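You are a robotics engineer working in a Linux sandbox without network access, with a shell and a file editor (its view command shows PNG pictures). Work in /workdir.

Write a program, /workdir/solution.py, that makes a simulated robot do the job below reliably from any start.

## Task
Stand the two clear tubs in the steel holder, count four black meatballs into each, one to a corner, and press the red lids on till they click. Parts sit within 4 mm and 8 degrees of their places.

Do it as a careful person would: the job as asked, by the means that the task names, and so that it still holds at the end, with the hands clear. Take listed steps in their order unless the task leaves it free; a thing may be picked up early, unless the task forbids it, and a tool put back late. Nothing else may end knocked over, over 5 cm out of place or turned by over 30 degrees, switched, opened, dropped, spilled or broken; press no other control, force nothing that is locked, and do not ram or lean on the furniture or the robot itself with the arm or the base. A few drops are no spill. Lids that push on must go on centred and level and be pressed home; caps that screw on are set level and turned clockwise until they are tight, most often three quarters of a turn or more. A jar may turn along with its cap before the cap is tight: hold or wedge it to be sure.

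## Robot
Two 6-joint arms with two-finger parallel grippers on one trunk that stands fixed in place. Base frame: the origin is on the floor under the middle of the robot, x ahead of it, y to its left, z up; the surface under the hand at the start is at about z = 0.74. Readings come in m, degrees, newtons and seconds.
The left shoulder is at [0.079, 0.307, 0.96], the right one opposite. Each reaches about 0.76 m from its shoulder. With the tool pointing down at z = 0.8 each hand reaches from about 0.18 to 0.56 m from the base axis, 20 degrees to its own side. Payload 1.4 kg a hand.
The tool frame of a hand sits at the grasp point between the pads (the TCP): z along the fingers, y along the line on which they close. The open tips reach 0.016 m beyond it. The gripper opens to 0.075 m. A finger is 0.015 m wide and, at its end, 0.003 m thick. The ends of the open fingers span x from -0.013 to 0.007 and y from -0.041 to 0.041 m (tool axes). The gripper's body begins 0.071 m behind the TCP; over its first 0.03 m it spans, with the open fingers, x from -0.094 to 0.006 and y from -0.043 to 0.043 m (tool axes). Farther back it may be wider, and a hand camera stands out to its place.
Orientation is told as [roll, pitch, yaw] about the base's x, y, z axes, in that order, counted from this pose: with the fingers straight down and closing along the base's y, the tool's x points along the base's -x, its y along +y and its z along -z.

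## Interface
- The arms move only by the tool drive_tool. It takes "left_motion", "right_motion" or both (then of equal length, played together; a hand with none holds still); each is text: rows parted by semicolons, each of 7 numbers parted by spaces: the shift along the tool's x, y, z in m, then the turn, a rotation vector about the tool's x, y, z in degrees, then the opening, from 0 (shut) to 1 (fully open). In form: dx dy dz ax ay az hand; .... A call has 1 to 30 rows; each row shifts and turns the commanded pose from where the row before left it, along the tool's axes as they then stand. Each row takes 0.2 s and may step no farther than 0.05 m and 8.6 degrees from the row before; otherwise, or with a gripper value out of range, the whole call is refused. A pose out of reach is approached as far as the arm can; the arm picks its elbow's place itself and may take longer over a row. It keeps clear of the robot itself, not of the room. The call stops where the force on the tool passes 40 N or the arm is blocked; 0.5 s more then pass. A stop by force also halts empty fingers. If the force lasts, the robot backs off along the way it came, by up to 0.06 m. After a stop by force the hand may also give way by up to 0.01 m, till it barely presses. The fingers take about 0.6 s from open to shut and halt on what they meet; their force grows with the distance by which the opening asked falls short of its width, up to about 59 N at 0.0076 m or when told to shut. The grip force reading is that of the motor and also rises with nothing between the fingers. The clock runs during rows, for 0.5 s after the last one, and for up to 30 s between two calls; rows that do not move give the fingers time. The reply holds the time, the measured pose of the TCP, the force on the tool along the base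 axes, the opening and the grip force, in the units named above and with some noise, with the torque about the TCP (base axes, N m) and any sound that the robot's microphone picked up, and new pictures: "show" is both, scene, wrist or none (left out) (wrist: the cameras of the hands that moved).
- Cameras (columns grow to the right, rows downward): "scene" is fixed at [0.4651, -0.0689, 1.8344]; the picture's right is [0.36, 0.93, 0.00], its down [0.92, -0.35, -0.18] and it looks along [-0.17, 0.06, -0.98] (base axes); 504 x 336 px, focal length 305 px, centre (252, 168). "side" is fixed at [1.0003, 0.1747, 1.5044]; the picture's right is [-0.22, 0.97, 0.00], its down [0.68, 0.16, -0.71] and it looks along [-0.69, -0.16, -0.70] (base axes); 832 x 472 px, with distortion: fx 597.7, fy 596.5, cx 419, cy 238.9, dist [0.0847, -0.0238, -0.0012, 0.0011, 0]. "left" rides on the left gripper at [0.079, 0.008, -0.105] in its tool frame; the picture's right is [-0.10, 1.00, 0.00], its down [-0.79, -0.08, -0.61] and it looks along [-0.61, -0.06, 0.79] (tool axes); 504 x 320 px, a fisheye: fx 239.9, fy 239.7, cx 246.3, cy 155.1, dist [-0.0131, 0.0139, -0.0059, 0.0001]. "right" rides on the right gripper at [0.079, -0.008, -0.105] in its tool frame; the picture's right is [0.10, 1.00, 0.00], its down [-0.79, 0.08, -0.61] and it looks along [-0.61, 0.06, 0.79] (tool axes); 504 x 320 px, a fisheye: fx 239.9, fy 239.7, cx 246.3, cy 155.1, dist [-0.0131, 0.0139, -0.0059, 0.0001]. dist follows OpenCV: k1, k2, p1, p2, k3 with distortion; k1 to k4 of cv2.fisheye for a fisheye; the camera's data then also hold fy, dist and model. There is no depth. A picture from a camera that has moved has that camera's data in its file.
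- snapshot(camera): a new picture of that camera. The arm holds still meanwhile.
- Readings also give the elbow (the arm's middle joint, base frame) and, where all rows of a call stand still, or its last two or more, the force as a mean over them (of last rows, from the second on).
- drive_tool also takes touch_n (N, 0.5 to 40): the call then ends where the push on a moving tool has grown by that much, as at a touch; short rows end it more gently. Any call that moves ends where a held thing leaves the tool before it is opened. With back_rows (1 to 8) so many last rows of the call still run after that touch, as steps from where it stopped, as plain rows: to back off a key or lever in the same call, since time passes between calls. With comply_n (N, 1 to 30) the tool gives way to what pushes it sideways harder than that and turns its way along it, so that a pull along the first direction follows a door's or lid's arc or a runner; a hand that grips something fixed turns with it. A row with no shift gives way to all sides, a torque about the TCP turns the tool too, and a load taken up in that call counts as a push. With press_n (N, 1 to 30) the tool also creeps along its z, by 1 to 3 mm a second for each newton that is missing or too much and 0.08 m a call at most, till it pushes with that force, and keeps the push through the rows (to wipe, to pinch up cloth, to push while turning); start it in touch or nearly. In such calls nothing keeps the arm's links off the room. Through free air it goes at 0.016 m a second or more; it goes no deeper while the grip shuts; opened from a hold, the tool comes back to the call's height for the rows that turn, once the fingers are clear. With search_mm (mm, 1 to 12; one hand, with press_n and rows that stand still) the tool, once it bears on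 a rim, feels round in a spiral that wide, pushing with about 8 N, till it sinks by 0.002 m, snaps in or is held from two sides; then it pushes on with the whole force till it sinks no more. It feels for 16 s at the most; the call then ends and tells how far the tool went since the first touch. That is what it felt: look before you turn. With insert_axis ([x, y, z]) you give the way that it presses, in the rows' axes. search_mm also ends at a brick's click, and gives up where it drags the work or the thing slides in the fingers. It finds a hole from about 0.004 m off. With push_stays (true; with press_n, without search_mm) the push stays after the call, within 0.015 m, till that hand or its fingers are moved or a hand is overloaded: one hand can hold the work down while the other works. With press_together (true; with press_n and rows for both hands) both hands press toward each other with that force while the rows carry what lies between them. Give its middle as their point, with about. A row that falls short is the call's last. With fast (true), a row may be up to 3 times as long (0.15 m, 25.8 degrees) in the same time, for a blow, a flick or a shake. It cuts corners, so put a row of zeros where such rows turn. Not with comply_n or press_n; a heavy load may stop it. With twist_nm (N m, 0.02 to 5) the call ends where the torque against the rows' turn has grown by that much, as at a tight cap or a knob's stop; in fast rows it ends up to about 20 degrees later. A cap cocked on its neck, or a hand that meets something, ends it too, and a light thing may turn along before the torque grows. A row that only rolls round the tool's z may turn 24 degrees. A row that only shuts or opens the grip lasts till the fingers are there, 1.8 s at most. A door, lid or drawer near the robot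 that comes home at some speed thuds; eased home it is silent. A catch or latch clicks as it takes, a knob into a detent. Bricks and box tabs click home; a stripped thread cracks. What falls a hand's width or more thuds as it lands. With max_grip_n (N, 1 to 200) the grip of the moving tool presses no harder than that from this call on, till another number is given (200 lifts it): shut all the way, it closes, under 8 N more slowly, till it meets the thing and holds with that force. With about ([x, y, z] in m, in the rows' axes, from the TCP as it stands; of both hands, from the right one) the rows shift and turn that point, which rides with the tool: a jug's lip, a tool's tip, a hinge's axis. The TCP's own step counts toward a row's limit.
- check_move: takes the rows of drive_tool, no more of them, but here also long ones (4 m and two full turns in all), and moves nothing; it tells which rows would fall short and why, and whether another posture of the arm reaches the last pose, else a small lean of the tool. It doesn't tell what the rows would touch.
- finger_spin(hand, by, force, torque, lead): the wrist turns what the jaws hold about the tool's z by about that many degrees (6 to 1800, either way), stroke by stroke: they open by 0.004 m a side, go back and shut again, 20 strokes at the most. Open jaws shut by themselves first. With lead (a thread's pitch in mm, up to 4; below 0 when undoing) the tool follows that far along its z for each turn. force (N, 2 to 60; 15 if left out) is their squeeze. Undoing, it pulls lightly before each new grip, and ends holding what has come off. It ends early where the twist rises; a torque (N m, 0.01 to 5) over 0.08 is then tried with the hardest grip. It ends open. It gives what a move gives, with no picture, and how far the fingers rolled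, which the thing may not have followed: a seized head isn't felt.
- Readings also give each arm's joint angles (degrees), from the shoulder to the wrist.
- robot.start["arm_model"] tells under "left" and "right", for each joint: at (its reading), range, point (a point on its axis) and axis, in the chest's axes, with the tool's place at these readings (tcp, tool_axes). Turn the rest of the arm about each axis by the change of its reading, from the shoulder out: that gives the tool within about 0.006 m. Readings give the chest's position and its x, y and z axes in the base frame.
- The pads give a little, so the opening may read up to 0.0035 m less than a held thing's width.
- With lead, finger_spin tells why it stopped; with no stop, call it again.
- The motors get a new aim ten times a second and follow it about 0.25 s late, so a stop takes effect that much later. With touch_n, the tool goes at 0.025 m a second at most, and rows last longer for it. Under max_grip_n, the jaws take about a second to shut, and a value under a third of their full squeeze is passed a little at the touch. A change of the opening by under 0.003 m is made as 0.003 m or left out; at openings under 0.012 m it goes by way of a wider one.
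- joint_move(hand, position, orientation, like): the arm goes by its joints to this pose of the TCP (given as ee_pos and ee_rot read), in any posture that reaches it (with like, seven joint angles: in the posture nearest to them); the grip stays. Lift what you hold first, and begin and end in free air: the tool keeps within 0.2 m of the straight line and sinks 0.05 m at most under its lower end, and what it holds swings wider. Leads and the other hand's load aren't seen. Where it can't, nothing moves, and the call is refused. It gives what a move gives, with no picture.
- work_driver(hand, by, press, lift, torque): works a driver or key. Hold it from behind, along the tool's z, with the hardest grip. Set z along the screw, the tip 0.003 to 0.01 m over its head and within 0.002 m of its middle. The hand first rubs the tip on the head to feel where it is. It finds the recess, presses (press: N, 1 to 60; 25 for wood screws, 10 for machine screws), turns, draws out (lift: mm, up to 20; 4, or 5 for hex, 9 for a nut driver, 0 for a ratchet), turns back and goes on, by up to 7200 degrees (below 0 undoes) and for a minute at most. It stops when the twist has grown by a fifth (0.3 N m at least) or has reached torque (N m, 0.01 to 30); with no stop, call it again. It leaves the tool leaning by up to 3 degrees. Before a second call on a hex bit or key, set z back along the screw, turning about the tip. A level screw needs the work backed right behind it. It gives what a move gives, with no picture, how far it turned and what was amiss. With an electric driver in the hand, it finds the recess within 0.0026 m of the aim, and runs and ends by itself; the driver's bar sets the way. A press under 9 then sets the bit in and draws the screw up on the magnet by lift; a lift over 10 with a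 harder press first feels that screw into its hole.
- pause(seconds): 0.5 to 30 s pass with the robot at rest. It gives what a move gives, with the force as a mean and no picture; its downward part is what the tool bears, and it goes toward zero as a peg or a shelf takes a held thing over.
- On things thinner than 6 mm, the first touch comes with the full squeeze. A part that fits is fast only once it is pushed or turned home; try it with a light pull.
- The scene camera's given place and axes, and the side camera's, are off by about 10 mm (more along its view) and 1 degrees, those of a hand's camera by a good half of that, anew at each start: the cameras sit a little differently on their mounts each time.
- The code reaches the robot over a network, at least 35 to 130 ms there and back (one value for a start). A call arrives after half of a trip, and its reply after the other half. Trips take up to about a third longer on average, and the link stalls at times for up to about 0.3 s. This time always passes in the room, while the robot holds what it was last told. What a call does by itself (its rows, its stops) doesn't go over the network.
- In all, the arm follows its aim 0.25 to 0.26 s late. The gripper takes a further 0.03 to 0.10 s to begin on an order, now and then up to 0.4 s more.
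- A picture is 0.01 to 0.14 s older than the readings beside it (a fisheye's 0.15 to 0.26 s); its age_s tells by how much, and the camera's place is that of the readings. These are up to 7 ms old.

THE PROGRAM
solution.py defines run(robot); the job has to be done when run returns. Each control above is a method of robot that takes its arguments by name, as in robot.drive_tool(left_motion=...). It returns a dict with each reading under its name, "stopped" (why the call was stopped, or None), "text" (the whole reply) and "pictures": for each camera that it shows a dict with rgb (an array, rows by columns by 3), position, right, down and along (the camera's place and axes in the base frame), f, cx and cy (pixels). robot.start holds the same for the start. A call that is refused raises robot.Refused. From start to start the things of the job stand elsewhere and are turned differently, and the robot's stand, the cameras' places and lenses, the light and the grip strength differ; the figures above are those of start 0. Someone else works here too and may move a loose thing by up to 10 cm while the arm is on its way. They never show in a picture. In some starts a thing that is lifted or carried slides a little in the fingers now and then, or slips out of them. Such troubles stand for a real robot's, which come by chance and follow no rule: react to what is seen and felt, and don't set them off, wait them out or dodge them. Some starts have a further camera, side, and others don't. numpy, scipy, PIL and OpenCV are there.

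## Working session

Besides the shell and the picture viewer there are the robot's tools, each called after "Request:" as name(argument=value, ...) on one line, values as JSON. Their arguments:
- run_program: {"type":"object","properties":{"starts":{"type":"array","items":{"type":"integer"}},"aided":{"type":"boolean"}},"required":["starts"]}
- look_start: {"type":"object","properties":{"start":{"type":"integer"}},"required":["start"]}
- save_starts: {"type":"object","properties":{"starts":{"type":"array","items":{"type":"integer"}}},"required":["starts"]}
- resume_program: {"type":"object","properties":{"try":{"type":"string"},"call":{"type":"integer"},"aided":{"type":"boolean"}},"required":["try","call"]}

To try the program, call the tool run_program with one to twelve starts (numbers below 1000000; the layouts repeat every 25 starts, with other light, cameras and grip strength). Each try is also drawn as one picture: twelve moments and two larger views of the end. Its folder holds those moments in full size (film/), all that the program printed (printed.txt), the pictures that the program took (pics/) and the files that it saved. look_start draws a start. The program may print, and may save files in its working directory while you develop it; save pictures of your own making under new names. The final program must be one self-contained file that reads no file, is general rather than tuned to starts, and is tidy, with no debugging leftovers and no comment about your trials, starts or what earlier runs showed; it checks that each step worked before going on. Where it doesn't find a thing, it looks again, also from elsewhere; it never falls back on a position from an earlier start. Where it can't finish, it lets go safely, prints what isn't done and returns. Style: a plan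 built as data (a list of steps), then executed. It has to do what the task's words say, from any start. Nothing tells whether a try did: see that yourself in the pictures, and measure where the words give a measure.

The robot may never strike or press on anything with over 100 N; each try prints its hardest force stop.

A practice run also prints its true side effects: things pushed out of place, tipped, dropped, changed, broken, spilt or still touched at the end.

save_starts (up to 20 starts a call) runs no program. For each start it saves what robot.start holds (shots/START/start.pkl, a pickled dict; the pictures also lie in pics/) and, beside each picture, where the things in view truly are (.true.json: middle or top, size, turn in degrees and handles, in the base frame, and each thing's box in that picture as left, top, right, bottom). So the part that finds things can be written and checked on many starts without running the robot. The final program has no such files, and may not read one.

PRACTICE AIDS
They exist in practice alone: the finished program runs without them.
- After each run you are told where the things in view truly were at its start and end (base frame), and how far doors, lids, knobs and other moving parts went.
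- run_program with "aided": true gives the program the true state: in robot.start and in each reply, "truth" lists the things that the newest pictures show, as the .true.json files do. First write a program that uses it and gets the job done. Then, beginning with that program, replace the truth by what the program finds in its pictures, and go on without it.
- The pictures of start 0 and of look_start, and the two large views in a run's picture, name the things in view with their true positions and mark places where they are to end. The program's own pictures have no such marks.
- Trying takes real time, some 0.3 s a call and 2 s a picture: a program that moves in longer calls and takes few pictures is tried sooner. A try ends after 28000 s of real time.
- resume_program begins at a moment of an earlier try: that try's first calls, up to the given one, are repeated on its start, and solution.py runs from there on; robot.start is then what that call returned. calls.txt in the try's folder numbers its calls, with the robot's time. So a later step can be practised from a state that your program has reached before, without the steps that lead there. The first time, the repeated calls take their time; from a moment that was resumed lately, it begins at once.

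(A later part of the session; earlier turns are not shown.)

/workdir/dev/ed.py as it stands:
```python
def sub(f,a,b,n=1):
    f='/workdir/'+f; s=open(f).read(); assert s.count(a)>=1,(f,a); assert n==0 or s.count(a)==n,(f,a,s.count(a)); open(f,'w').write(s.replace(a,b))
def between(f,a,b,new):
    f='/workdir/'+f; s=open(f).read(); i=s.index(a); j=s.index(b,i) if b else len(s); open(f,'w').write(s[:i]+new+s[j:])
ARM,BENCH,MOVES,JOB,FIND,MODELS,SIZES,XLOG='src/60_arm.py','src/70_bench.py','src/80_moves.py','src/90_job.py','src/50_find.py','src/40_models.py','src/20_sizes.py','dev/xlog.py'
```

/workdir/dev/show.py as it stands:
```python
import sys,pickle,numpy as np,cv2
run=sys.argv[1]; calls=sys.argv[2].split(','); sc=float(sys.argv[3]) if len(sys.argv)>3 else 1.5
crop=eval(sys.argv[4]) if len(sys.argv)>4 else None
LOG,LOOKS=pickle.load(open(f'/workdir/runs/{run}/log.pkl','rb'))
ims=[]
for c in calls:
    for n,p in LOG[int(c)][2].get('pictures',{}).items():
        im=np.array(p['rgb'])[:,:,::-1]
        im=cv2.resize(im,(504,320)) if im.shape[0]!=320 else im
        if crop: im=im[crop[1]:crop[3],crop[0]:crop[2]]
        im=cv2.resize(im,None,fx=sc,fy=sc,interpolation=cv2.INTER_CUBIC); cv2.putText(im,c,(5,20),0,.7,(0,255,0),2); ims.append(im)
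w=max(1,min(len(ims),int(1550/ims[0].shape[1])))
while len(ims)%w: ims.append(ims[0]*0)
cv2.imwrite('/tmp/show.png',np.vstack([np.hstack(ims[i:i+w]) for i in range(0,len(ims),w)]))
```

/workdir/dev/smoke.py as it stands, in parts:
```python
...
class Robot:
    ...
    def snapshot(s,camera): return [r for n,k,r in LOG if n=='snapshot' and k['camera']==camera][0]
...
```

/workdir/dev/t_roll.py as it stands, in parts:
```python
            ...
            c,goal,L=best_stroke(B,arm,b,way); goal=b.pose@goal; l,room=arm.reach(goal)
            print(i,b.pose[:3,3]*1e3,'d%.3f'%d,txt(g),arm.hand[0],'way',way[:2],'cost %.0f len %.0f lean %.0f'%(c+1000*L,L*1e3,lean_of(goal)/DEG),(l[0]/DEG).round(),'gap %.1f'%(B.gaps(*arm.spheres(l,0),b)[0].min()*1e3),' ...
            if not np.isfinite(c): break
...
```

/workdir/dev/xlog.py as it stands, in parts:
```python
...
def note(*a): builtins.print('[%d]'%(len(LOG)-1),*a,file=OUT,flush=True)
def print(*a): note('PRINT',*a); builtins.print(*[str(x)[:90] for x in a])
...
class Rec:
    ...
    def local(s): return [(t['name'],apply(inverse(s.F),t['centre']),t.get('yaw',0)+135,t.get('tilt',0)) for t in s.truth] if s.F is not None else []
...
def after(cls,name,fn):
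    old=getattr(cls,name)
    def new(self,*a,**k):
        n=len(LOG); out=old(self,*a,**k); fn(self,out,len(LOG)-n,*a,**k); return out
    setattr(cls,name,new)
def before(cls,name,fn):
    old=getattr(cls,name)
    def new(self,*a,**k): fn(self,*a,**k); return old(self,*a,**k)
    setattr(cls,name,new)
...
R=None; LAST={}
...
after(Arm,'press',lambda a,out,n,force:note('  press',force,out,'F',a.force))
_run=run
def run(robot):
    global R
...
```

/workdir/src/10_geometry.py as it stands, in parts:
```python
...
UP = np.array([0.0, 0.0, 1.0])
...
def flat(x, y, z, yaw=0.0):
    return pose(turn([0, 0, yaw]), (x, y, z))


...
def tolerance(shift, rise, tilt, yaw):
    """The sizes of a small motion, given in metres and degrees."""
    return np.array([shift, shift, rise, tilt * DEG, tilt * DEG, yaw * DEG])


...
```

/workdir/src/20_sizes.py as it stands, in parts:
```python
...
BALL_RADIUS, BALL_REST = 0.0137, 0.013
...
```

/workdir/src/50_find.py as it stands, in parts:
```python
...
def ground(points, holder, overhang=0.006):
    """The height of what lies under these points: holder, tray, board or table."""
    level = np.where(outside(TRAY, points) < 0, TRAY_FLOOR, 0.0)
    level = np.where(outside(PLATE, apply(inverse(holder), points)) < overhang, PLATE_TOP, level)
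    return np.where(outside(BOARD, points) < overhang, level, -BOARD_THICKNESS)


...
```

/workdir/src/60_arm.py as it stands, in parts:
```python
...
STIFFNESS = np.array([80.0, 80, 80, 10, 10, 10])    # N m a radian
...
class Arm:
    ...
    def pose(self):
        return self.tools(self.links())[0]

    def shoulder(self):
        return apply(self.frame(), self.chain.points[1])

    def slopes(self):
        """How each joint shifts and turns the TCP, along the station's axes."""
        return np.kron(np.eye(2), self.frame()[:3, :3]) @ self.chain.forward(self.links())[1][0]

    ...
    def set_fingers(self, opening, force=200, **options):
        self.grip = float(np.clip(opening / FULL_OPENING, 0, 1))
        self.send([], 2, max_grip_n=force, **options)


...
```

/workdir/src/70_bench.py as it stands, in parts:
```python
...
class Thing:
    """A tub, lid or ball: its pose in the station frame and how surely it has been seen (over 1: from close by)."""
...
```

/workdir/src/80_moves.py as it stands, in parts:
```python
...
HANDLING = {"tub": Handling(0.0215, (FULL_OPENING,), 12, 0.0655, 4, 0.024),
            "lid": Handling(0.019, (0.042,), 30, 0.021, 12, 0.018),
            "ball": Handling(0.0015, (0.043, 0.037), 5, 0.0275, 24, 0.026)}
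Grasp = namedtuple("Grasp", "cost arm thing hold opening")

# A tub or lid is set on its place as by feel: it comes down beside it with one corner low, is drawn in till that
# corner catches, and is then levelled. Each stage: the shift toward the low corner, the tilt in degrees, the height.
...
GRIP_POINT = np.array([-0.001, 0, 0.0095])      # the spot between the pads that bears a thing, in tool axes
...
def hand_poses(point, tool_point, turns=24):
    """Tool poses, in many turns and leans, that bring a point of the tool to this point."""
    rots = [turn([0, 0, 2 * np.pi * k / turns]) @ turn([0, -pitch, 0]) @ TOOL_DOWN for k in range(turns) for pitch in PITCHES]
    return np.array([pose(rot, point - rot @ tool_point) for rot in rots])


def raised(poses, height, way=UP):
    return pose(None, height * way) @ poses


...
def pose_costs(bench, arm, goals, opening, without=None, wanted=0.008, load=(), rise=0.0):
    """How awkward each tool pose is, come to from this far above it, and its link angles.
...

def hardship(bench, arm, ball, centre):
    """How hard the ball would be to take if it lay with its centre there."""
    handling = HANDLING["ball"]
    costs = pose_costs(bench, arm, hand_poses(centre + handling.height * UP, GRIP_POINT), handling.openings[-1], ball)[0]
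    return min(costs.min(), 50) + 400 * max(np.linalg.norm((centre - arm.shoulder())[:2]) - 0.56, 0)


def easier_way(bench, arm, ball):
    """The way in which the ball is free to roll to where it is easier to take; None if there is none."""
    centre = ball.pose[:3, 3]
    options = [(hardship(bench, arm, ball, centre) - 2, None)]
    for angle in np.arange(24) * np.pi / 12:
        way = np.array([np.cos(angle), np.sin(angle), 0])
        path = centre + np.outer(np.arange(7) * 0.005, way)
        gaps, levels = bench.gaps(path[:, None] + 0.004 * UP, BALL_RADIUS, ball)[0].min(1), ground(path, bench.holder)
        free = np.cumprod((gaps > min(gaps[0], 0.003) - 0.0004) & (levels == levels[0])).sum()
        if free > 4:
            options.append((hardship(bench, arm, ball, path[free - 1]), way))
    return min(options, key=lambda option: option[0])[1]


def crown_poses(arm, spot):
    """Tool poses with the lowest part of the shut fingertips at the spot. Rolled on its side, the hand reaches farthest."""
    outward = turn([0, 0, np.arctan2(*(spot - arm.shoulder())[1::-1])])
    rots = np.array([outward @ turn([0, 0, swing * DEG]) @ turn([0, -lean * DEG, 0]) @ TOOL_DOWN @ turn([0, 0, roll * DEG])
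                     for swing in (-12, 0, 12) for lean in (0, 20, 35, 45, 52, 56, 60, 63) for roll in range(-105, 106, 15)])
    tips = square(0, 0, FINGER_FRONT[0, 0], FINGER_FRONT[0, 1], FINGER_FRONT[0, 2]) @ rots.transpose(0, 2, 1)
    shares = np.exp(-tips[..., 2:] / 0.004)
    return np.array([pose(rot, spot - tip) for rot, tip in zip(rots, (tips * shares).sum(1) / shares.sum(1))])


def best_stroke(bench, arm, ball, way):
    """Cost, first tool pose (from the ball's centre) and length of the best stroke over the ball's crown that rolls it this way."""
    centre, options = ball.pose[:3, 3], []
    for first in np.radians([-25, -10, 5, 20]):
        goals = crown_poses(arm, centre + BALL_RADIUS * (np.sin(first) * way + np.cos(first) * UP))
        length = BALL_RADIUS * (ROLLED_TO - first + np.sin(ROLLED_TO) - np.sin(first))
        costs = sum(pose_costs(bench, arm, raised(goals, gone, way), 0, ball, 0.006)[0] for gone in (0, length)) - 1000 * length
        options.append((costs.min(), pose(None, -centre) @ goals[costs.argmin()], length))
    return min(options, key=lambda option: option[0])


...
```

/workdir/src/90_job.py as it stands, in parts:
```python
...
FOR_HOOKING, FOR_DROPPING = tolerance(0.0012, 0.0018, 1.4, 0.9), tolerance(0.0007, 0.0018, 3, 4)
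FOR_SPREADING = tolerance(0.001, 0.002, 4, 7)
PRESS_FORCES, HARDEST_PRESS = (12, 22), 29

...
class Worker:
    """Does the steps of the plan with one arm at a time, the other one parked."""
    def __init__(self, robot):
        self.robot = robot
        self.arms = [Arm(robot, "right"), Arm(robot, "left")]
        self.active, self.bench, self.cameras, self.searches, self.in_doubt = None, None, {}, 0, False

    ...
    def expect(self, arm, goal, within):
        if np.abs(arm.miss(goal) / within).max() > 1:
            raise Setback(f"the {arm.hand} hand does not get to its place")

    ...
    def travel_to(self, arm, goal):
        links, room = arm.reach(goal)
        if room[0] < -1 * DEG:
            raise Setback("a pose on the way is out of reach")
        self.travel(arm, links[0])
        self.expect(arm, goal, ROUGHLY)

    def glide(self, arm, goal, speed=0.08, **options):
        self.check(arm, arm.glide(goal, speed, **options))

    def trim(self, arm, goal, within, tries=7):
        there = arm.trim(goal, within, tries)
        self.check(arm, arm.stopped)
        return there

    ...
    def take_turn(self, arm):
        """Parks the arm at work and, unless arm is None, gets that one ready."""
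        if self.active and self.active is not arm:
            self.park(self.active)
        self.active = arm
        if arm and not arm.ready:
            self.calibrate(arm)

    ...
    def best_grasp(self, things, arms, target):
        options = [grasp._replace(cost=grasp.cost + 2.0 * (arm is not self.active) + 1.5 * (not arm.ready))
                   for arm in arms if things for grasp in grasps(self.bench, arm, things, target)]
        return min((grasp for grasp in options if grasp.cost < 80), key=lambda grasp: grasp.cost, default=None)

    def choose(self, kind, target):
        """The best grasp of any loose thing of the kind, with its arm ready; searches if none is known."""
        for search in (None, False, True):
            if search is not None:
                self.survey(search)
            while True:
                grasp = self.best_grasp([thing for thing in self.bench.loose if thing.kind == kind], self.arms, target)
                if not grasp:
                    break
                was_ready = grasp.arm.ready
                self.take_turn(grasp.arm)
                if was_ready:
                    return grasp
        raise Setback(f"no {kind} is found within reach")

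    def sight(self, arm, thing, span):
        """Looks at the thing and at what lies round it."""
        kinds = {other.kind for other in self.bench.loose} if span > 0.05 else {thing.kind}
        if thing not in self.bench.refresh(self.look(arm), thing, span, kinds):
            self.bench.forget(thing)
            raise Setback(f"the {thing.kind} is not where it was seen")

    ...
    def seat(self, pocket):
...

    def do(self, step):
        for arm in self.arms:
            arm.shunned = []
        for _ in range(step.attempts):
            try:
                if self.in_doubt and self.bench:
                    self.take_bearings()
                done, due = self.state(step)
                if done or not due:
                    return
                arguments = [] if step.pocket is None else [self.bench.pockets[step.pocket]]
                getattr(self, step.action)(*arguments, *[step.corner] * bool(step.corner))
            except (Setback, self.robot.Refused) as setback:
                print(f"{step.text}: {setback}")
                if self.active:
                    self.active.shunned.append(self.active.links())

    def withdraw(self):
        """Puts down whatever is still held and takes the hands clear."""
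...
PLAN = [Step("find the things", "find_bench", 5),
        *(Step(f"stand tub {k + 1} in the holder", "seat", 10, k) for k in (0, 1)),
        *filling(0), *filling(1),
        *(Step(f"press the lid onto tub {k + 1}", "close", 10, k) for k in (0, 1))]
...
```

```bash
cd /workdir/dev; cat > /tmp/e1.py <<'E'
from ed import *
between(MOVES,'def hardship(','def crown_poses(','''def hardship(bench, arm, ball, centre):
    """How hard the ball would be to take if it lay with its centre there."""
    handling, outward = HANDLING["ball"], centre - arm.shoulder()
    goals = hand_poses(centre + handling.height * UP, GRIP_POINT)
    costs = pose_costs(bench, arm, goals[goals[:, :3, 2] @ (outward * [1, 1, 0]) >= 0], handling.openings[-1], ball)[0]
    return min(costs.min(), 50) + 400 * max(np.linalg.norm(outward[:2]) - 0.56, 0)


def easier_way(bench, arm, ball):
    """The way in which the ball is free to roll to where it is easier to take; None if there is none."""
    centre, lengths = ball.pose[:3, 3], np.arange(19) * 0.005
    options = [(hardship(bench, arm, ball, centre), None)]
    for angle in np.arange(24) * np.pi / 12:
        way = np.array([np.cos(angle), np.sin(angle), 0])
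        path = centre + np.outer(lengths, way)
        gaps, levels = bench.gaps(path[:, None] + 0.004 * UP, BALL_RADIUS, ball)[0].min(1), ground(path, bench.holder)
        free = np.cumprod((gaps > min(gaps[0], 0.003) - 0.0004) & (levels == levels[0])).sum()
        options += [(hardship(bench, arm, ball, path[k]) + 200 * lengths[k], way) for k in (4, 8, 13, 18) if k < free]
    return min(options, key=lambda option: option[0])[1]


''')
sub(JOB,'''            while True:
                grasp = self.best_grasp([thing for thing in self.bench.loose if thing.kind == kind], self.arms, target)
                if not grasp:
''','''            while True:
                things = [thing for thing in self.bench.loose if thing.kind == kind]
                grasp = self.best_grasp(things, self.arms, target)
                if kind == "ball" and (not grasp or grasp.cost > AWKWARD) and self.coax(things):
                    continue
                if not grasp:
''')
sub(JOB,'''    def sight(self, arm, thing, span):''','''    def coax(self, balls):
        """Rolls one of these balls, which lie too far off or too near a wall, a little way out; tells whether it did."""
        pairs = [(arm, ball) for arm in self.arms for ball in balls if self.strokes < MOST_STROKES]
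        for arm, ball in sorted(pairs, key=lambda pair: hardship(self.bench, *pair, pair[1].pose[:3, 3]))[:len(balls)]:
            way = easier_way(self.bench, arm, ball)
            if way is not None and best_stroke(self.bench, arm, ball, way).cost < 60:
                self.strokes += 1
                self.take_turn(arm)
                self.roll(arm, ball, way)
                return True
        return False

    def roll(self, arm, ball, way):
        """Draws the shut fingertips lightly over the ball's crown."""
        stroke = best_stroke(self.bench, arm, ball, way)
        if arm.opening > 0.003:
            arm.set_fingers(0, 15)
        self.travel_to(arm, raised(ball.pose @ stroke.start, 0.03))
        self.sight(arm, ball, 0.045)
        self.glide(arm, raised(ball.pose @ stroke.start, 0.01), 0.05, show=True)
        self.sight(arm, ball, 0.03)
        start = ball.pose @ stroke.start
        self.trim(arm, raised(start, 0.01), FOR_ROLLING, 4)
        self.expect(arm, raised(start, 0.01), 3 * FOR_ROLLING)
        start = raised(start, -0.003 - min(ROLLING_FORCE * np.sum(arm.slopes()[2] ** 2 / STIFFNESS), 0.007))
        for goal in (start, raised(start, stroke.length, way)):
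            self.glide(arm, goal, 0.02, free=False)
        self.glide(arm, raised(arm.pose, 0.03), 0.06, show=True)
        ball.pose = raised(ball.pose, stroke.length / 2, way)
        self.sight(arm, ball, 0.045)

    def sight(self, arm, thing, span):''')
sub(JOB,'''FOR_SPREADING = tolerance(0.001, 0.002, 4, 7)
''','''FOR_SPREADING, FOR_ROLLING = tolerance(0.001, 0.002, 4, 7), tolerance(0.0015, 0.002, 4, 7)
AWKWARD, MOST_STROKES, ROLLING_FORCE = 20, 24, 1.0
''')
sub(JOB,'''self.active, self.bench, self.cameras, self.searches, self.in_doubt = None, None, {}, 0, False''','''self.active, self.bench, self.cameras, self.in_doubt = None, None, {}, False
        self.searches, self.strokes = 0, 0''')
sub(JOB,'''    def do(self, step):
''','''    def do(self, step):
        self.strokes = 0
''')
sub(MOVES,'''        costs = sum(pose_costs(bench, arm, raised(goals, gone, way), 0, ball, 0.006)[0] for gone in (0, length)) - 1000 * length
        options.append((costs.min(), pose(None, -centre) @ goals[costs.argmin()], length))
    return min(options, key=lambda option: option[0])
''','''        costs = sum(pose_costs(bench, arm, raised(goals, gone, way), 0, ball, 0.006)[0] for gone in (0, length))
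        options.append(Stroke(costs.min() + 20 * first, pose(None, -centre) @ goals[costs.argmin()], length))
    return min(options, key=lambda stroke: stroke.cost)
''')
sub(MOVES,'''    """Cost, first tool pose (from the ball's centre) and length of the best stroke over the ball's crown that rolls it this way."""''','''    """The best stroke over the ball's crown that rolls it this way; its first tool pose is given from the ball's centre."""''')
sub(MOVES,'''Grasp = namedtuple("Grasp", "cost arm thing hold opening")
''','''Grasp = namedtuple("Grasp", "cost arm thing hold opening")
Stroke = namedtuple("Stroke", "cost start length")
''')
sub(XLOG,'''_run=run
''','''def _tb(ball):
    T=[t for t in R.local() if 'ball' in t[0]]
    return (min(T,key=lambda t:np.linalg.norm(t[1]-ball.pose[:3,3]))[1]*1e3) if T else ''
before(Worker,'roll',lambda w,arm,ball,way:note('ROLL',arm.hand,ball.pose[:3,3]*1e3,'way',way,'true',_tb(ball)))
after(Worker,'roll',lambda w,out,n,arm,ball,way:note('ROLLED',ball.pose[:3,3]*1e3,'true',_tb(ball)))
_run=run
''')
E
PYTHONPATH=. python /tmp/e1.py; sed -i 's/c+1000\*L/c/' t_roll.py
cat > xfar.py <<'E'

def _run(robot):
    w=Worker(robot); w.do(PLAN[0]); B=w.bench; target=B.pockets[1].place@flat(.016,.016,.015)
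    for p in B.pockets: p.tub=Thing('tub',B.seat(p),2)
    for ball in sorted([t for t in B.loose if t.kind=='ball'],key=lambda t:-min(np.linalg.norm(a.shoulder()-t.pose[:3,3]) for a in w.arms))[:2][::-1]:
        for n in range(12):
            g=w.best_grasp([ball],w.arms,target)
            if g and g.cost<AWKWARD: break
            try:
                if not w.coax([ball]): note('no coax'); break
            except Setback as e: print(e); break
        R.snapshot(camera='side')
    w.withdraw()
E
cd ..; dev/mk dev/xlog.py dev/xfar.py; cd dev; export OMP_NUM_THREADS=1; python t_roll.py 23
```

```text
23 [-177.41  129.46    1.  ] d0.673 NONE r way [ 0.26 -0.97] cost -2 len 32 lean 45 [16. 74. 51. 11. 97. 97.] gap 17.7 14.0s
23 [-173.24  113.9     1.  ] d0.662 NONE r way [ 0.26 -0.97] cost -2 len 32 lean 45 [14. 75. 47. 14. 86. 71.] gap 22.2 12.6s
23 [-169.08   98.34    1.  ] d0.652 NONE r way [ 0.26 -0.97] cost -4 len 32 lean 35 [  24.   75.   43.   27.   92. -102.] gap 16.5 11.9s
23 [-164.91   82.78    1.  ] d0.642 r78/41 r way [ 0.26 -0.97] cost -5 len 32 lean 35 [19. 71. 49. 25. 95. 97.] gap 18.6 11.4s
23 [-160.74   67.22    1.  ] d0.632 r73/41 r way [-0. -1.] cost -5 len 32 lean 35 [19. 70. 50. 25. 95. 82.] gap 17.1 13.1s
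   -> [-160.74   51.12    1.  ] l16/50
23 [ 79.97 171.88  14.  ] d0.485 r28/10 r way [-0.71 -0.71] cost -9 len 32 lean 0 [-5. 61. 55. 64. 90. 97.] gap 10.8 9.2s
   -> [ 68.58 160.49  14.  ] r3/0
23 [-91.85 217.85   3.  ] d0.646 r53/46 r way [1. 0.] cost -5 len 32 lean 35 [  13.   73.   46.   26.   92. -102.] gap 8.6 7.5s
23 [-75.75 217.85   3.  ] d0.633 r44/41 r way [1. 0.] cost -5 len 32 lean 35 [ 5. 69. 54. 23. 95. 98.] gap 17.3 7.9s
23 [-59.64 217.85   3.  ] d0.620 r29/41 r way [1. 0.] cost -5 len 32 lean 35 [ 4. 70. 49. 27. 95. 68.] gap 18.9 9.1s
23 [-43.53 217.85   3.  ] d0.608 r27/41 r way [1. 0.] cost -5 len 32 lean 35 [ 13.  68.  56.  23. 101. -75.] gap 11.1 8.0s
23 [-27.42 217.85   3.  ] d0.595 r18/35 r way [1. 0.] cost -5 len 32 lean 35 [ 12.  64.  63.  20. 101. -74.] gap 11.1 9.2s
   -> [-11.32 217.85   3.  ] r11/35
```

```bash
cd /workdir; dev/mk dev/xlog.py dev/xfar.py; tail -15 solution.py; ls runs | tail -3
```

```text
    except Exception: note(traceback.format_exc()); raise
    finally: pickle.dump((LOG,LOOKS),open('log.pkl','wb'))

def _run(robot):
    w=Worker(robot); w.do(PLAN[0]); B=w.bench; target=B.pockets[1].place@flat(.016,.016,.015)
    for p in B.pockets: p.tub=Thing('tub',B.seat(p),2)
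    for ball in sorted([t for t in B.loose if t.kind=='ball'],key=lambda t:-min(np.linalg.norm(a.shoulder()-t.pose[:3,3]) for a in w.arms))[:2][::-1]:
        for n in range(12):
            g=w.best_grasp([ball],w.arms,target)
            if g and g.cost<AWKWARD: break
            try:
                if not w.coax([ball]): note('no coax'); break
            except Setback as e: print(e); break
        R.snapshot(camera='side')
    w.withdraw()
017_start307
017_start313
017_start321
```

Request:
run_program(starts=[411,423], aided=true)

```text
start 411: the program ran to its end; ended at 256 s after 57 calls; force stops 0; side effects: none; picture: runs/018_start411/film.png
truly, at the start (base frame, m): portion tub middle [0.456, 0.152, 0.767], turned -135.0 degrees; boiled meatball middle [0.582, -0.053, 0.764], turned 78.0 degrees; boiled meatball middle [0.506, 0.233, 0.753], turned -88.0 degrees; boiled meatball middle [0.561, -0.148, 0.764], turned -140.0 degrees; boiled meatball middle [0.398, 0.043, 0.763], turned -27.0 degrees; portion tub middle [0.354, 0.102, 0.767], turned -119.0 degrees; boiled meatball middle [0.728, -0.099, 0.751], turned -20.0 degrees; boiled meatball middle [0.499, -0.221, 0.763], turned 141.0 degrees; boiled meatball middle [0.751, -0.025, 0.753], turned 34.0 degrees; boiled meatball middle [0.468, -0.174, 0.763], turned -111.0 degrees; tub lid middle [0.327, -0.033, 0.762], turned -135.0 degrees; tub lid middle [0.419, -0.125, 0.762], turned -135.0 degrees; tub holder middle [0.5, 0.023, 0.759], turned -135.0 degrees; grey work board middle [0.477, -0.011, 0.753], turned -135.0 degrees; red t-shirt middle [0.703, 0.219, 0.784], its own corners (two of the hem, then the upper outer ends) [[0.642, 0.146, 0.743], [0.697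, 0.239, 0.742], [0.737, 0.07, 0.752], [0.612, 0.212, 0.741]], the middle of its top edge [0.804, 0.274, 0.745], 12% lying open
truly, at the end (base frame, m): portion tub middle [0.456, 0.152, 0.767], turned -135.0 degrees; boiled meatball middle [0.582, -0.053, 0.764], turned 78.0 degrees; boiled meatball middle [0.506, 0.233, 0.753], turned -88.0 degrees; boiled meatball middle [0.561, -0.148, 0.764], turned -140.0 degrees; boiled meatball middle [0.398, 0.043, 0.763], turned -27.0 degrees; portion tub middle [0.354, 0.102, 0.767], turned -119.0 degrees; boiled meatball middle [0.69, -0.124, 0.753], turned -46.0 degrees; boiled meatball middle [0.499, -0.221, 0.763], turned 141.0 degrees; boiled meatball middle [0.75, -0.036, 0.752], turned 40.0 degrees; boiled meatball middle [0.468, -0.174, 0.763], turned -111.0 degrees; tub lid middle [0.327, -0.033, 0.762], turned -135.0 degrees; tub lid middle [0.419, -0.125, 0.762], turned -135.0 degrees
the ball is not where it was seen

start 423: the program ran to its end; ended at 453 s after 106 calls; force stops 0; side effects: none; picture: runs/018_start423/film.png
truly, at the start (base frame, m): portion tub middle [0.431, 0.04, 0.767], turned -62.0 degrees; boiled meatball middle [0.717, -0.084, 0.751], turned -123.0 degrees; boiled meatball middle [0.563, -0.184, 0.764], turned -141.0 degrees; boiled meatball middle [0.565, -0.297, 0.764], turned -77.0 degrees; boiled meatball middle [0.53, -0.24, 0.764], turned -42.0 degrees; portion tub middle [0.354, -0.067, 0.767], turned 31.0 degrees; boiled meatball middle [0.509, -0.354, 0.763], turned -75.0 degrees; boiled meatball middle [0.633, -0.177, 0.764], turned 41.0 degrees; boiled meatball middle [0.719, -0.207, 0.753], turned 117.0 degrees; boiled meatball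 middle [0.478, -0.314, 0.763], turned 64.0 degrees; tub lid middle [0.327, -0.175, 0.762], turned -135.0 degrees; tub lid middle [0.406, -0.256, 0.762], turned -111.0 degrees; grey work board middle [0.477, -0.152, 0.753], turned -135.0 degrees; tub holder middle [0.5, -0.118, 0.759], turned -135.0 degrees
truly, at the end (base frame, m): portion tub middle [0.431, 0.04, 0.767], turned -62.0 degrees; boiled meatball middle [0.632, -0.036, 0.753], turned -157.0 degrees; boiled meatball middle [0.563, -0.184, 0.764], turned -141.0 degrees; boiled meatball middle [0.565, -0.297, 0.764], turned -77.0 degrees; boiled meatball middle [0.53, -0.24, 0.764], turned -42.0 degrees; portion tub middle [0.354, -0.067, 0.767], turned 31.0 degrees; boiled meatball middle [0.509, -0.354, 0.763], turned -75.0 degrees; boiled meatball middle [0.633, -0.177, 0.764], turned 41.0 degrees; boiled meatball middle [0.672, -0.256, 0.753], turned 99.0 degrees; boiled meatball middle [0.478, -0.314, 0.763], turned 64.0 degrees; tub lid middle [0.327, -0.175, 0.762], turned -135.0 degrees; tub lid middle [0.406, -0.256, 0.762], turned -111.0 degrees
```

```bash
cd /workdir; cut -c1-190 runs/018_start411/notes.txt | tail -n +14; grep -E "ROLL|PRINT|>>" runs/018_start423/notes.txt | cut -c1-200
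```

```text
[13]   travel 1 [25, 21, 130] [-0.1 -0.2  0.8 -0.6  0.3 -0. ]
[13] look r 0.86/141 local [ 1.1 -1.   1.4 -0.4 -0.  -0.3] 
[13] ROLL right [-73.9 247.4   3. ] way [ 1.  -0.3  0. ] true [-74.6 247.8   1. ]
[14]   fingers 0.0 -> 0.0 0.1N
[15]   travel 1 [-71, 242, 58] [ 0.   0.2 -0.2 -0.1  0.3 -0.2]
[15] look r 0.88/42 local [ 0.1 -0.2 -0.1 -0.1 -0.1  0.2] 
[15]   shown ['ball 2.18 err [-0.4  4.   2. ]']
[16]   glide [ 2.1  2.1 -2.2 -0.2 -0.2 -0.2] F [-0.2 -0.4  0.4]
[16] look r 0.89/39 local [-0.2  0.4 -0.2 -0.3 -0.2  0.2] 
[16]   shown ['ball 2.16 err [-0.2  4.6  2. ]']
[17]   trim 1 True [ 0.9  1.5  0.1 -0.9  0.7 -0.1]
[18]   glide [  5.9  -1.4 -11.4  -0.8  -1.5   0.1] F [ 3.5 -2.3  1.3]
[19]   glide [  9.3  -5.2 -15.8  -1.7  -2.8  -0. ] F [-5.7  4.  -0.6]
[20]   glide [ 0.6  0.   1.8 -0.1 -0.2 -0. ] F [-0.9  0.8 -0.4]
[20] look r 0.90/43 local [-0.1  0.2  0.1 -0.2 -0.1  0.4] 
[20]   shown ['ball 2.18 err [ 0.5  4.8 -0. ]']
[20] ROLLED [-54.3 251.2   3. ] true [-54.8 246.4   3. ]
[20] grasp right ball [-54, 251, 3] cost 31.3 open 43 lean 50 yaw -105
[20] ROLL right [-54.3 251.2   3. ] way [ 1.  -0.3  0. ] true [-54.8 246.4   3. ]
[21]   travel 1 [-51, 249, 60] [ 0.2  0.1  0.3 -0.2  0.1 -0.1]
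[21] look r 0.69/30 local [ 0.1 -0.3  0.  -0.2 -0.2 -0.2] 
[21]   shown ['ball 2.16 err [-2.6  5.6 -0. ]']
[22]   glide [-1.6 -2.1 -0.6  0.1  0.1  0.2] F [ 0.8  0.2 -0.2]
[22] look r 0.69/36 local [ 0.4  0.2 -0.3 -0.   0.1  0.2] 
[22]   shown ['ball 2.11 err [-1.2  6.6 -0. ]']
[24]   trim 2 True [-0.6 -1.4 -0.2 -0.4  0.3 -0.3]
[25]   glide [  6.2  -2.6 -11.   -0.7  -2.    0.2] F [1.1 0.2 2.5]
[26]   glide [  9.5  -5.6 -16.6  -1.6  -2.8   0.1] F [-3.7  2.2  0.6]
[27]   glide [-0.   0.6  3.1  0.   0.2 -0.1] F [-0.   0.1 -0.2]
[27] look r 0.77/34 local [ 0.2  0.4 -0.3 -0.1  0.   0.4] 
[27]   shown ['ball 2.18 err [ 0.6  4.  -0. ]']
[27] ROLLED [-48.6 247.6   3. ] true [-49.1 243.6   3. ]
[27] grasp right ball [-49, 248, 3] cost 27.5 open 43 lean 46 yaw -105
[27] ROLL right [-48.6 247.6   3. ] way [ 1.  -0.3  0. ] true [-49.1 243.6   3. ]
[28]   travel 1 [-46, 246, 61] [ 0.1  0.   0.4 -0.1  0.1  0.2]
[28] look r 0.76/27 local [-0.4  0.3  0.  -0.1 -0.   0.2] 
[28]   shown ['ball 2.16 err [-2.3  4.5 -0. ]']
[29]   glide [-1.  -1.  -1.5 -0.  -0.1  0.1] F [ 1.8 -0.   0.1]
[29] look r 0.73/37 local [-0.3  0.4 -0.2 -0.1  0.   0.2] 
[29]   shown ['ball 2.12 err [-2.1  5.2 -0. ]']
[29]   trim 0 True [-0.9 -0.5 -0.9 -0.1 -0.   0.1]
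[30]   glide [  5.4  -3.1 -10.9  -1.   -1.6   0. ] F [ 5.5 -2.4  2.3]
[31]   glide [  8.9  -6.8 -15.6  -1.8  -2.4   0.3] F [-5.1  2.2  0.3]
[32]   glide [ 1.2  0.4  1.6 -0.1  0.  -0.2] F [-2.1  0.7  0.4]
[32] look r 0.72/27 local [ 0.1 -0.   0.1 -0.1 -0.1  0.1] 
[32]   shown ['ball 2.14 err [-0.6  3.5 -0. ]']
[32] ROLLED [-44.  242.8   3. ] true [-43.5 239.4   3. ]
[32] grasp right ball [-44, 243, 3] cost 27.5 open 43 lean 50 yaw -90
[32] ROLL right [-44.  242.8   3. ] way [ 1.  -0.3  0. ] true [-43.5 239.4   3. ]
[33]   travel 1 [-43, 238, 59] [-0.2 -0.   0.1 -0.3 -0.3  0.1]
[33] look r 0.83/47 local [-0.5 -0.  -0.3  0.3  0.1  0. ] 
[33]   shown ['ball 2.18 err [-0.2  4.5 -0. ]']
[34]   glide [ 0.2  2.2  0.9 -0.   0.4 -0.1] F [ 0.2  0.6 -0.3]
[34] look r 0.86/49 local [ 0.  -0.   0.  -0.   0.   0.1] 
[34]   shown ['ball 2.17 err [ 1.   4.1 -0. ]']
[35]   trim 1 True [1.  0.8 0.4 0.3 0.5 0.2]
[36]   glide [  6.9  -4.2 -10.7  -1.2  -1.8   0.2] F [-0.1  0.6  2.3]
[37]   glide [  6.9  -3.5 -12.7  -1.   -1.8  -0.2] F [-3.7  2.3  0.4]
[38]   glide [-0.1  0.5  3.3  0.2  0.4 -0. ] F [-1.2  0.8 -1.2]
[38] look r 0.86/48 local [ 0.5 -0.5 -0.   0.1  0.   0.1] 
[38]   shown ['ball 2.19 err [ 1.1  3.2 -0. ]']
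[38] ROLLED [-29.  241.9   3. ] true [-30.  238.6   3. ]
[38] grasp right ball [-29, 242, 3] cost 15.3 open 43 lean 46 yaw -90
[39] no grasp 1
[39] ROLL right [-142.9  210.8    3. ] way [0.9 0.5 0. ] true [-143.2  211.8    3. ]
[41]   travel 2 [-133, 207, 52] [ 0.2 -0.2  0.2 -0.4 -0.   0.1]
[41] look r 0.55/34 local [-0.9  1.6 -0.   0.1 -0.2  0.2] 
[41]   shown ['ball 1.89 err [-14.2  -4.6  -0. ]']
[42]   glide [ 1.4 -1.3 -3.1  0.  -0.3  0.1] F [-3.5  1.1 -1.1]
[43] look r UNPLACED local [0. 0. 0. 0. 0. 0.] 
[43] look r UNPLACED local [0. 0. 0. 0. 0. 0.] 
[43]   shown ['ball 1.68 err [-19.   -5.2  -0. ]']
[43]   trim 0 False [-4.1 -0.4 -1.4  0.3 -0.4 -0.1]
[44]   glide [  0.4  -1.5 -17.4  -0.4  -1.4  -0.2] F [ 3.8 -2.1  2.3]
[45]   glide [  8.1  -2.1 -19.3  -1.4  -2.7  -0.2] F [-4.9  1.  -1.3]
[46]   glide [ 2.5  0.1 -3.1 -0.2 -0.4 -0.1] F [-1.6  1.  -0.1]
[46] look r 0.58/31 local [-0.4  1.   0.7  0.2 -0.2  0.2] 
[46]   shown ['ball 2.06 err [-14.2  -5.5   1. ]']
[46] ROLLED [-148.9  213.4    3. ] true [-134.7  218.8    2. ]
[46] no grasp 1
[46] ROLL right [-148.9  213.4    3. ] way [1.  0.3 0. ] true [-134.7  218.8    2. ]
[48]   travel 2 [-143, 203, 53] [-0.2 -0.   0.  -0.2  0.1  0.1]
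[48] look r 0.58/36 local [-0.   1.4  0.5 -0.2 -0.   0.1] 
[48]   shown ['ball 1.90 err [-4.2 10.9  1. ]']
[49]   glide [ 0.8 -0.7 -1.2  0.1  0.1  0.1] F [-1.   1.  -0.3]
[49] look r 0.65/29 local [ 0.6  1.9  0.8  0.1  0.1 -0. ] 
[49]   shown ['ball 1.62 err [-5.1 12.9  1. ]']
[51]   trim 2 True [-0.5  0.4 -2.  -0.6 -1.3  0.2]
[52]   glide [  5.9  -2.8 -15.3  -1.1  -2.1  -0.2] F [ 4.2 -1.4  3.3]
[53]   glide [ 2.2 -1.9 -3.9 -0.5 -0.6 -0. ] F [-6.7  2.3 -2.8]
[54]   glide [ 1.6 -0.3 -2.8 -0.2 -0.4 -0. ] F [-1.5 -0.1  0. ]
[55] look r UNPLACED local [0. 0. 0. 0. 0. 0.] 
[55] look r UNPLACED local [0. 0. 0. 0. 0. 0.] 
[55]   shown ['ball[-146, 236]']
[55] PRINT the ball is not where it was seen
[57]   travel 1 [499, 185, 275] [-0.7  0.1  0.7  0.  -0.3 -0.3]
[13] ROLL right [-89.6 218.    3. ] way [1. 0. 0.] true [-91.9 217.8   3. ]
[23] ROLLED [-77.  222.4   3. ] true [-75.6 218.6   4. ]
[23] ROLL right [-77.  222.4   3. ] way [1. 0. 0.] true [-75.6 218.6   4. ]
[28] ROLLED [-56.4 224.6   3. ] true [-55.1 220.7   3. ]
[28] ROLL right [-56.4 224.6   3. ] way [1. 0. 0.] true [-55.1 220.7   3. ]
[35] ROLLED [-39.1 217.7   3. ] true [-38.8 217.1   3. ]
[35] ROLL right [-39.1 217.7   3. ] way [1. 0. 0.] true [-38.8 217.1   3. ]
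[41] ROLLED [-23.4 221.    3. ] true [-24.  219.3   3. ]
[42] ROLL right [-180.3  127.6    3. ] way [ 0.3 -1.   0. ] true [-177.4  129.5    1. ]
[51] ROLLED [-172.  115.    3.] true [-171.8  118.1    3. ]
[51] ROLL right [-172.  115.    3.] way [ 0.3 -1.   0. ] true [-171.8  118.1    3. ]
[56] ROLLED [-164.7  105.5    3. ] true [-164.7  105.4    3. ]
[56] ROLL right [-164.7  105.5    3. ] way [-0. -1.  0.] true [-164.7  105.4    3. ]
[62] ROLLED [-153.6   89.9    3. ] true [-152.7   86.3    3. ]
[62] ROLL right [-153.6   89.9    3. ] way [-0. -1.  0.] true [-152.7   86.3    3. ]
[72] ROLLED [-153.9   72.8    3. ] true [-151.3   72.2    2. ]
[78] ROLL left [-153.9   72.8    3. ] way [-0. -1.  0.] true [-151.3   72.2    2. ]
[86] ROLLED [-152.4   62.7    3. ] true [-150.5   63.     2. ]
[86] ROLL left [-152.4   62.7    3. ] way [-0. -1.  0.] true [-150.5   63.     2. ]
[95] ROLLED [-148.9   48.1    3. ] true [-147.    48.1    1. ]
[97] ROLL right [-148.9   48.1    3. ] way [-0. -1.  0.] true [-147.    48.1    1. ]
[103] ROLLED [-152.3   33.9    3. ] true [-151.3   35.4    3. ]
[105]    >> None ['right hand out of reach, approached as far as the arm can: row 21 (row 21: joint 4 at its end (1 is at the shoulder); short by 0.01 m and 1.0 degrees)']
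```

```bash
cd /workdir/dev; python show.py 018_start411 16,22,41,43,46,48,49,55 1.5
```

```text
(no output)
```

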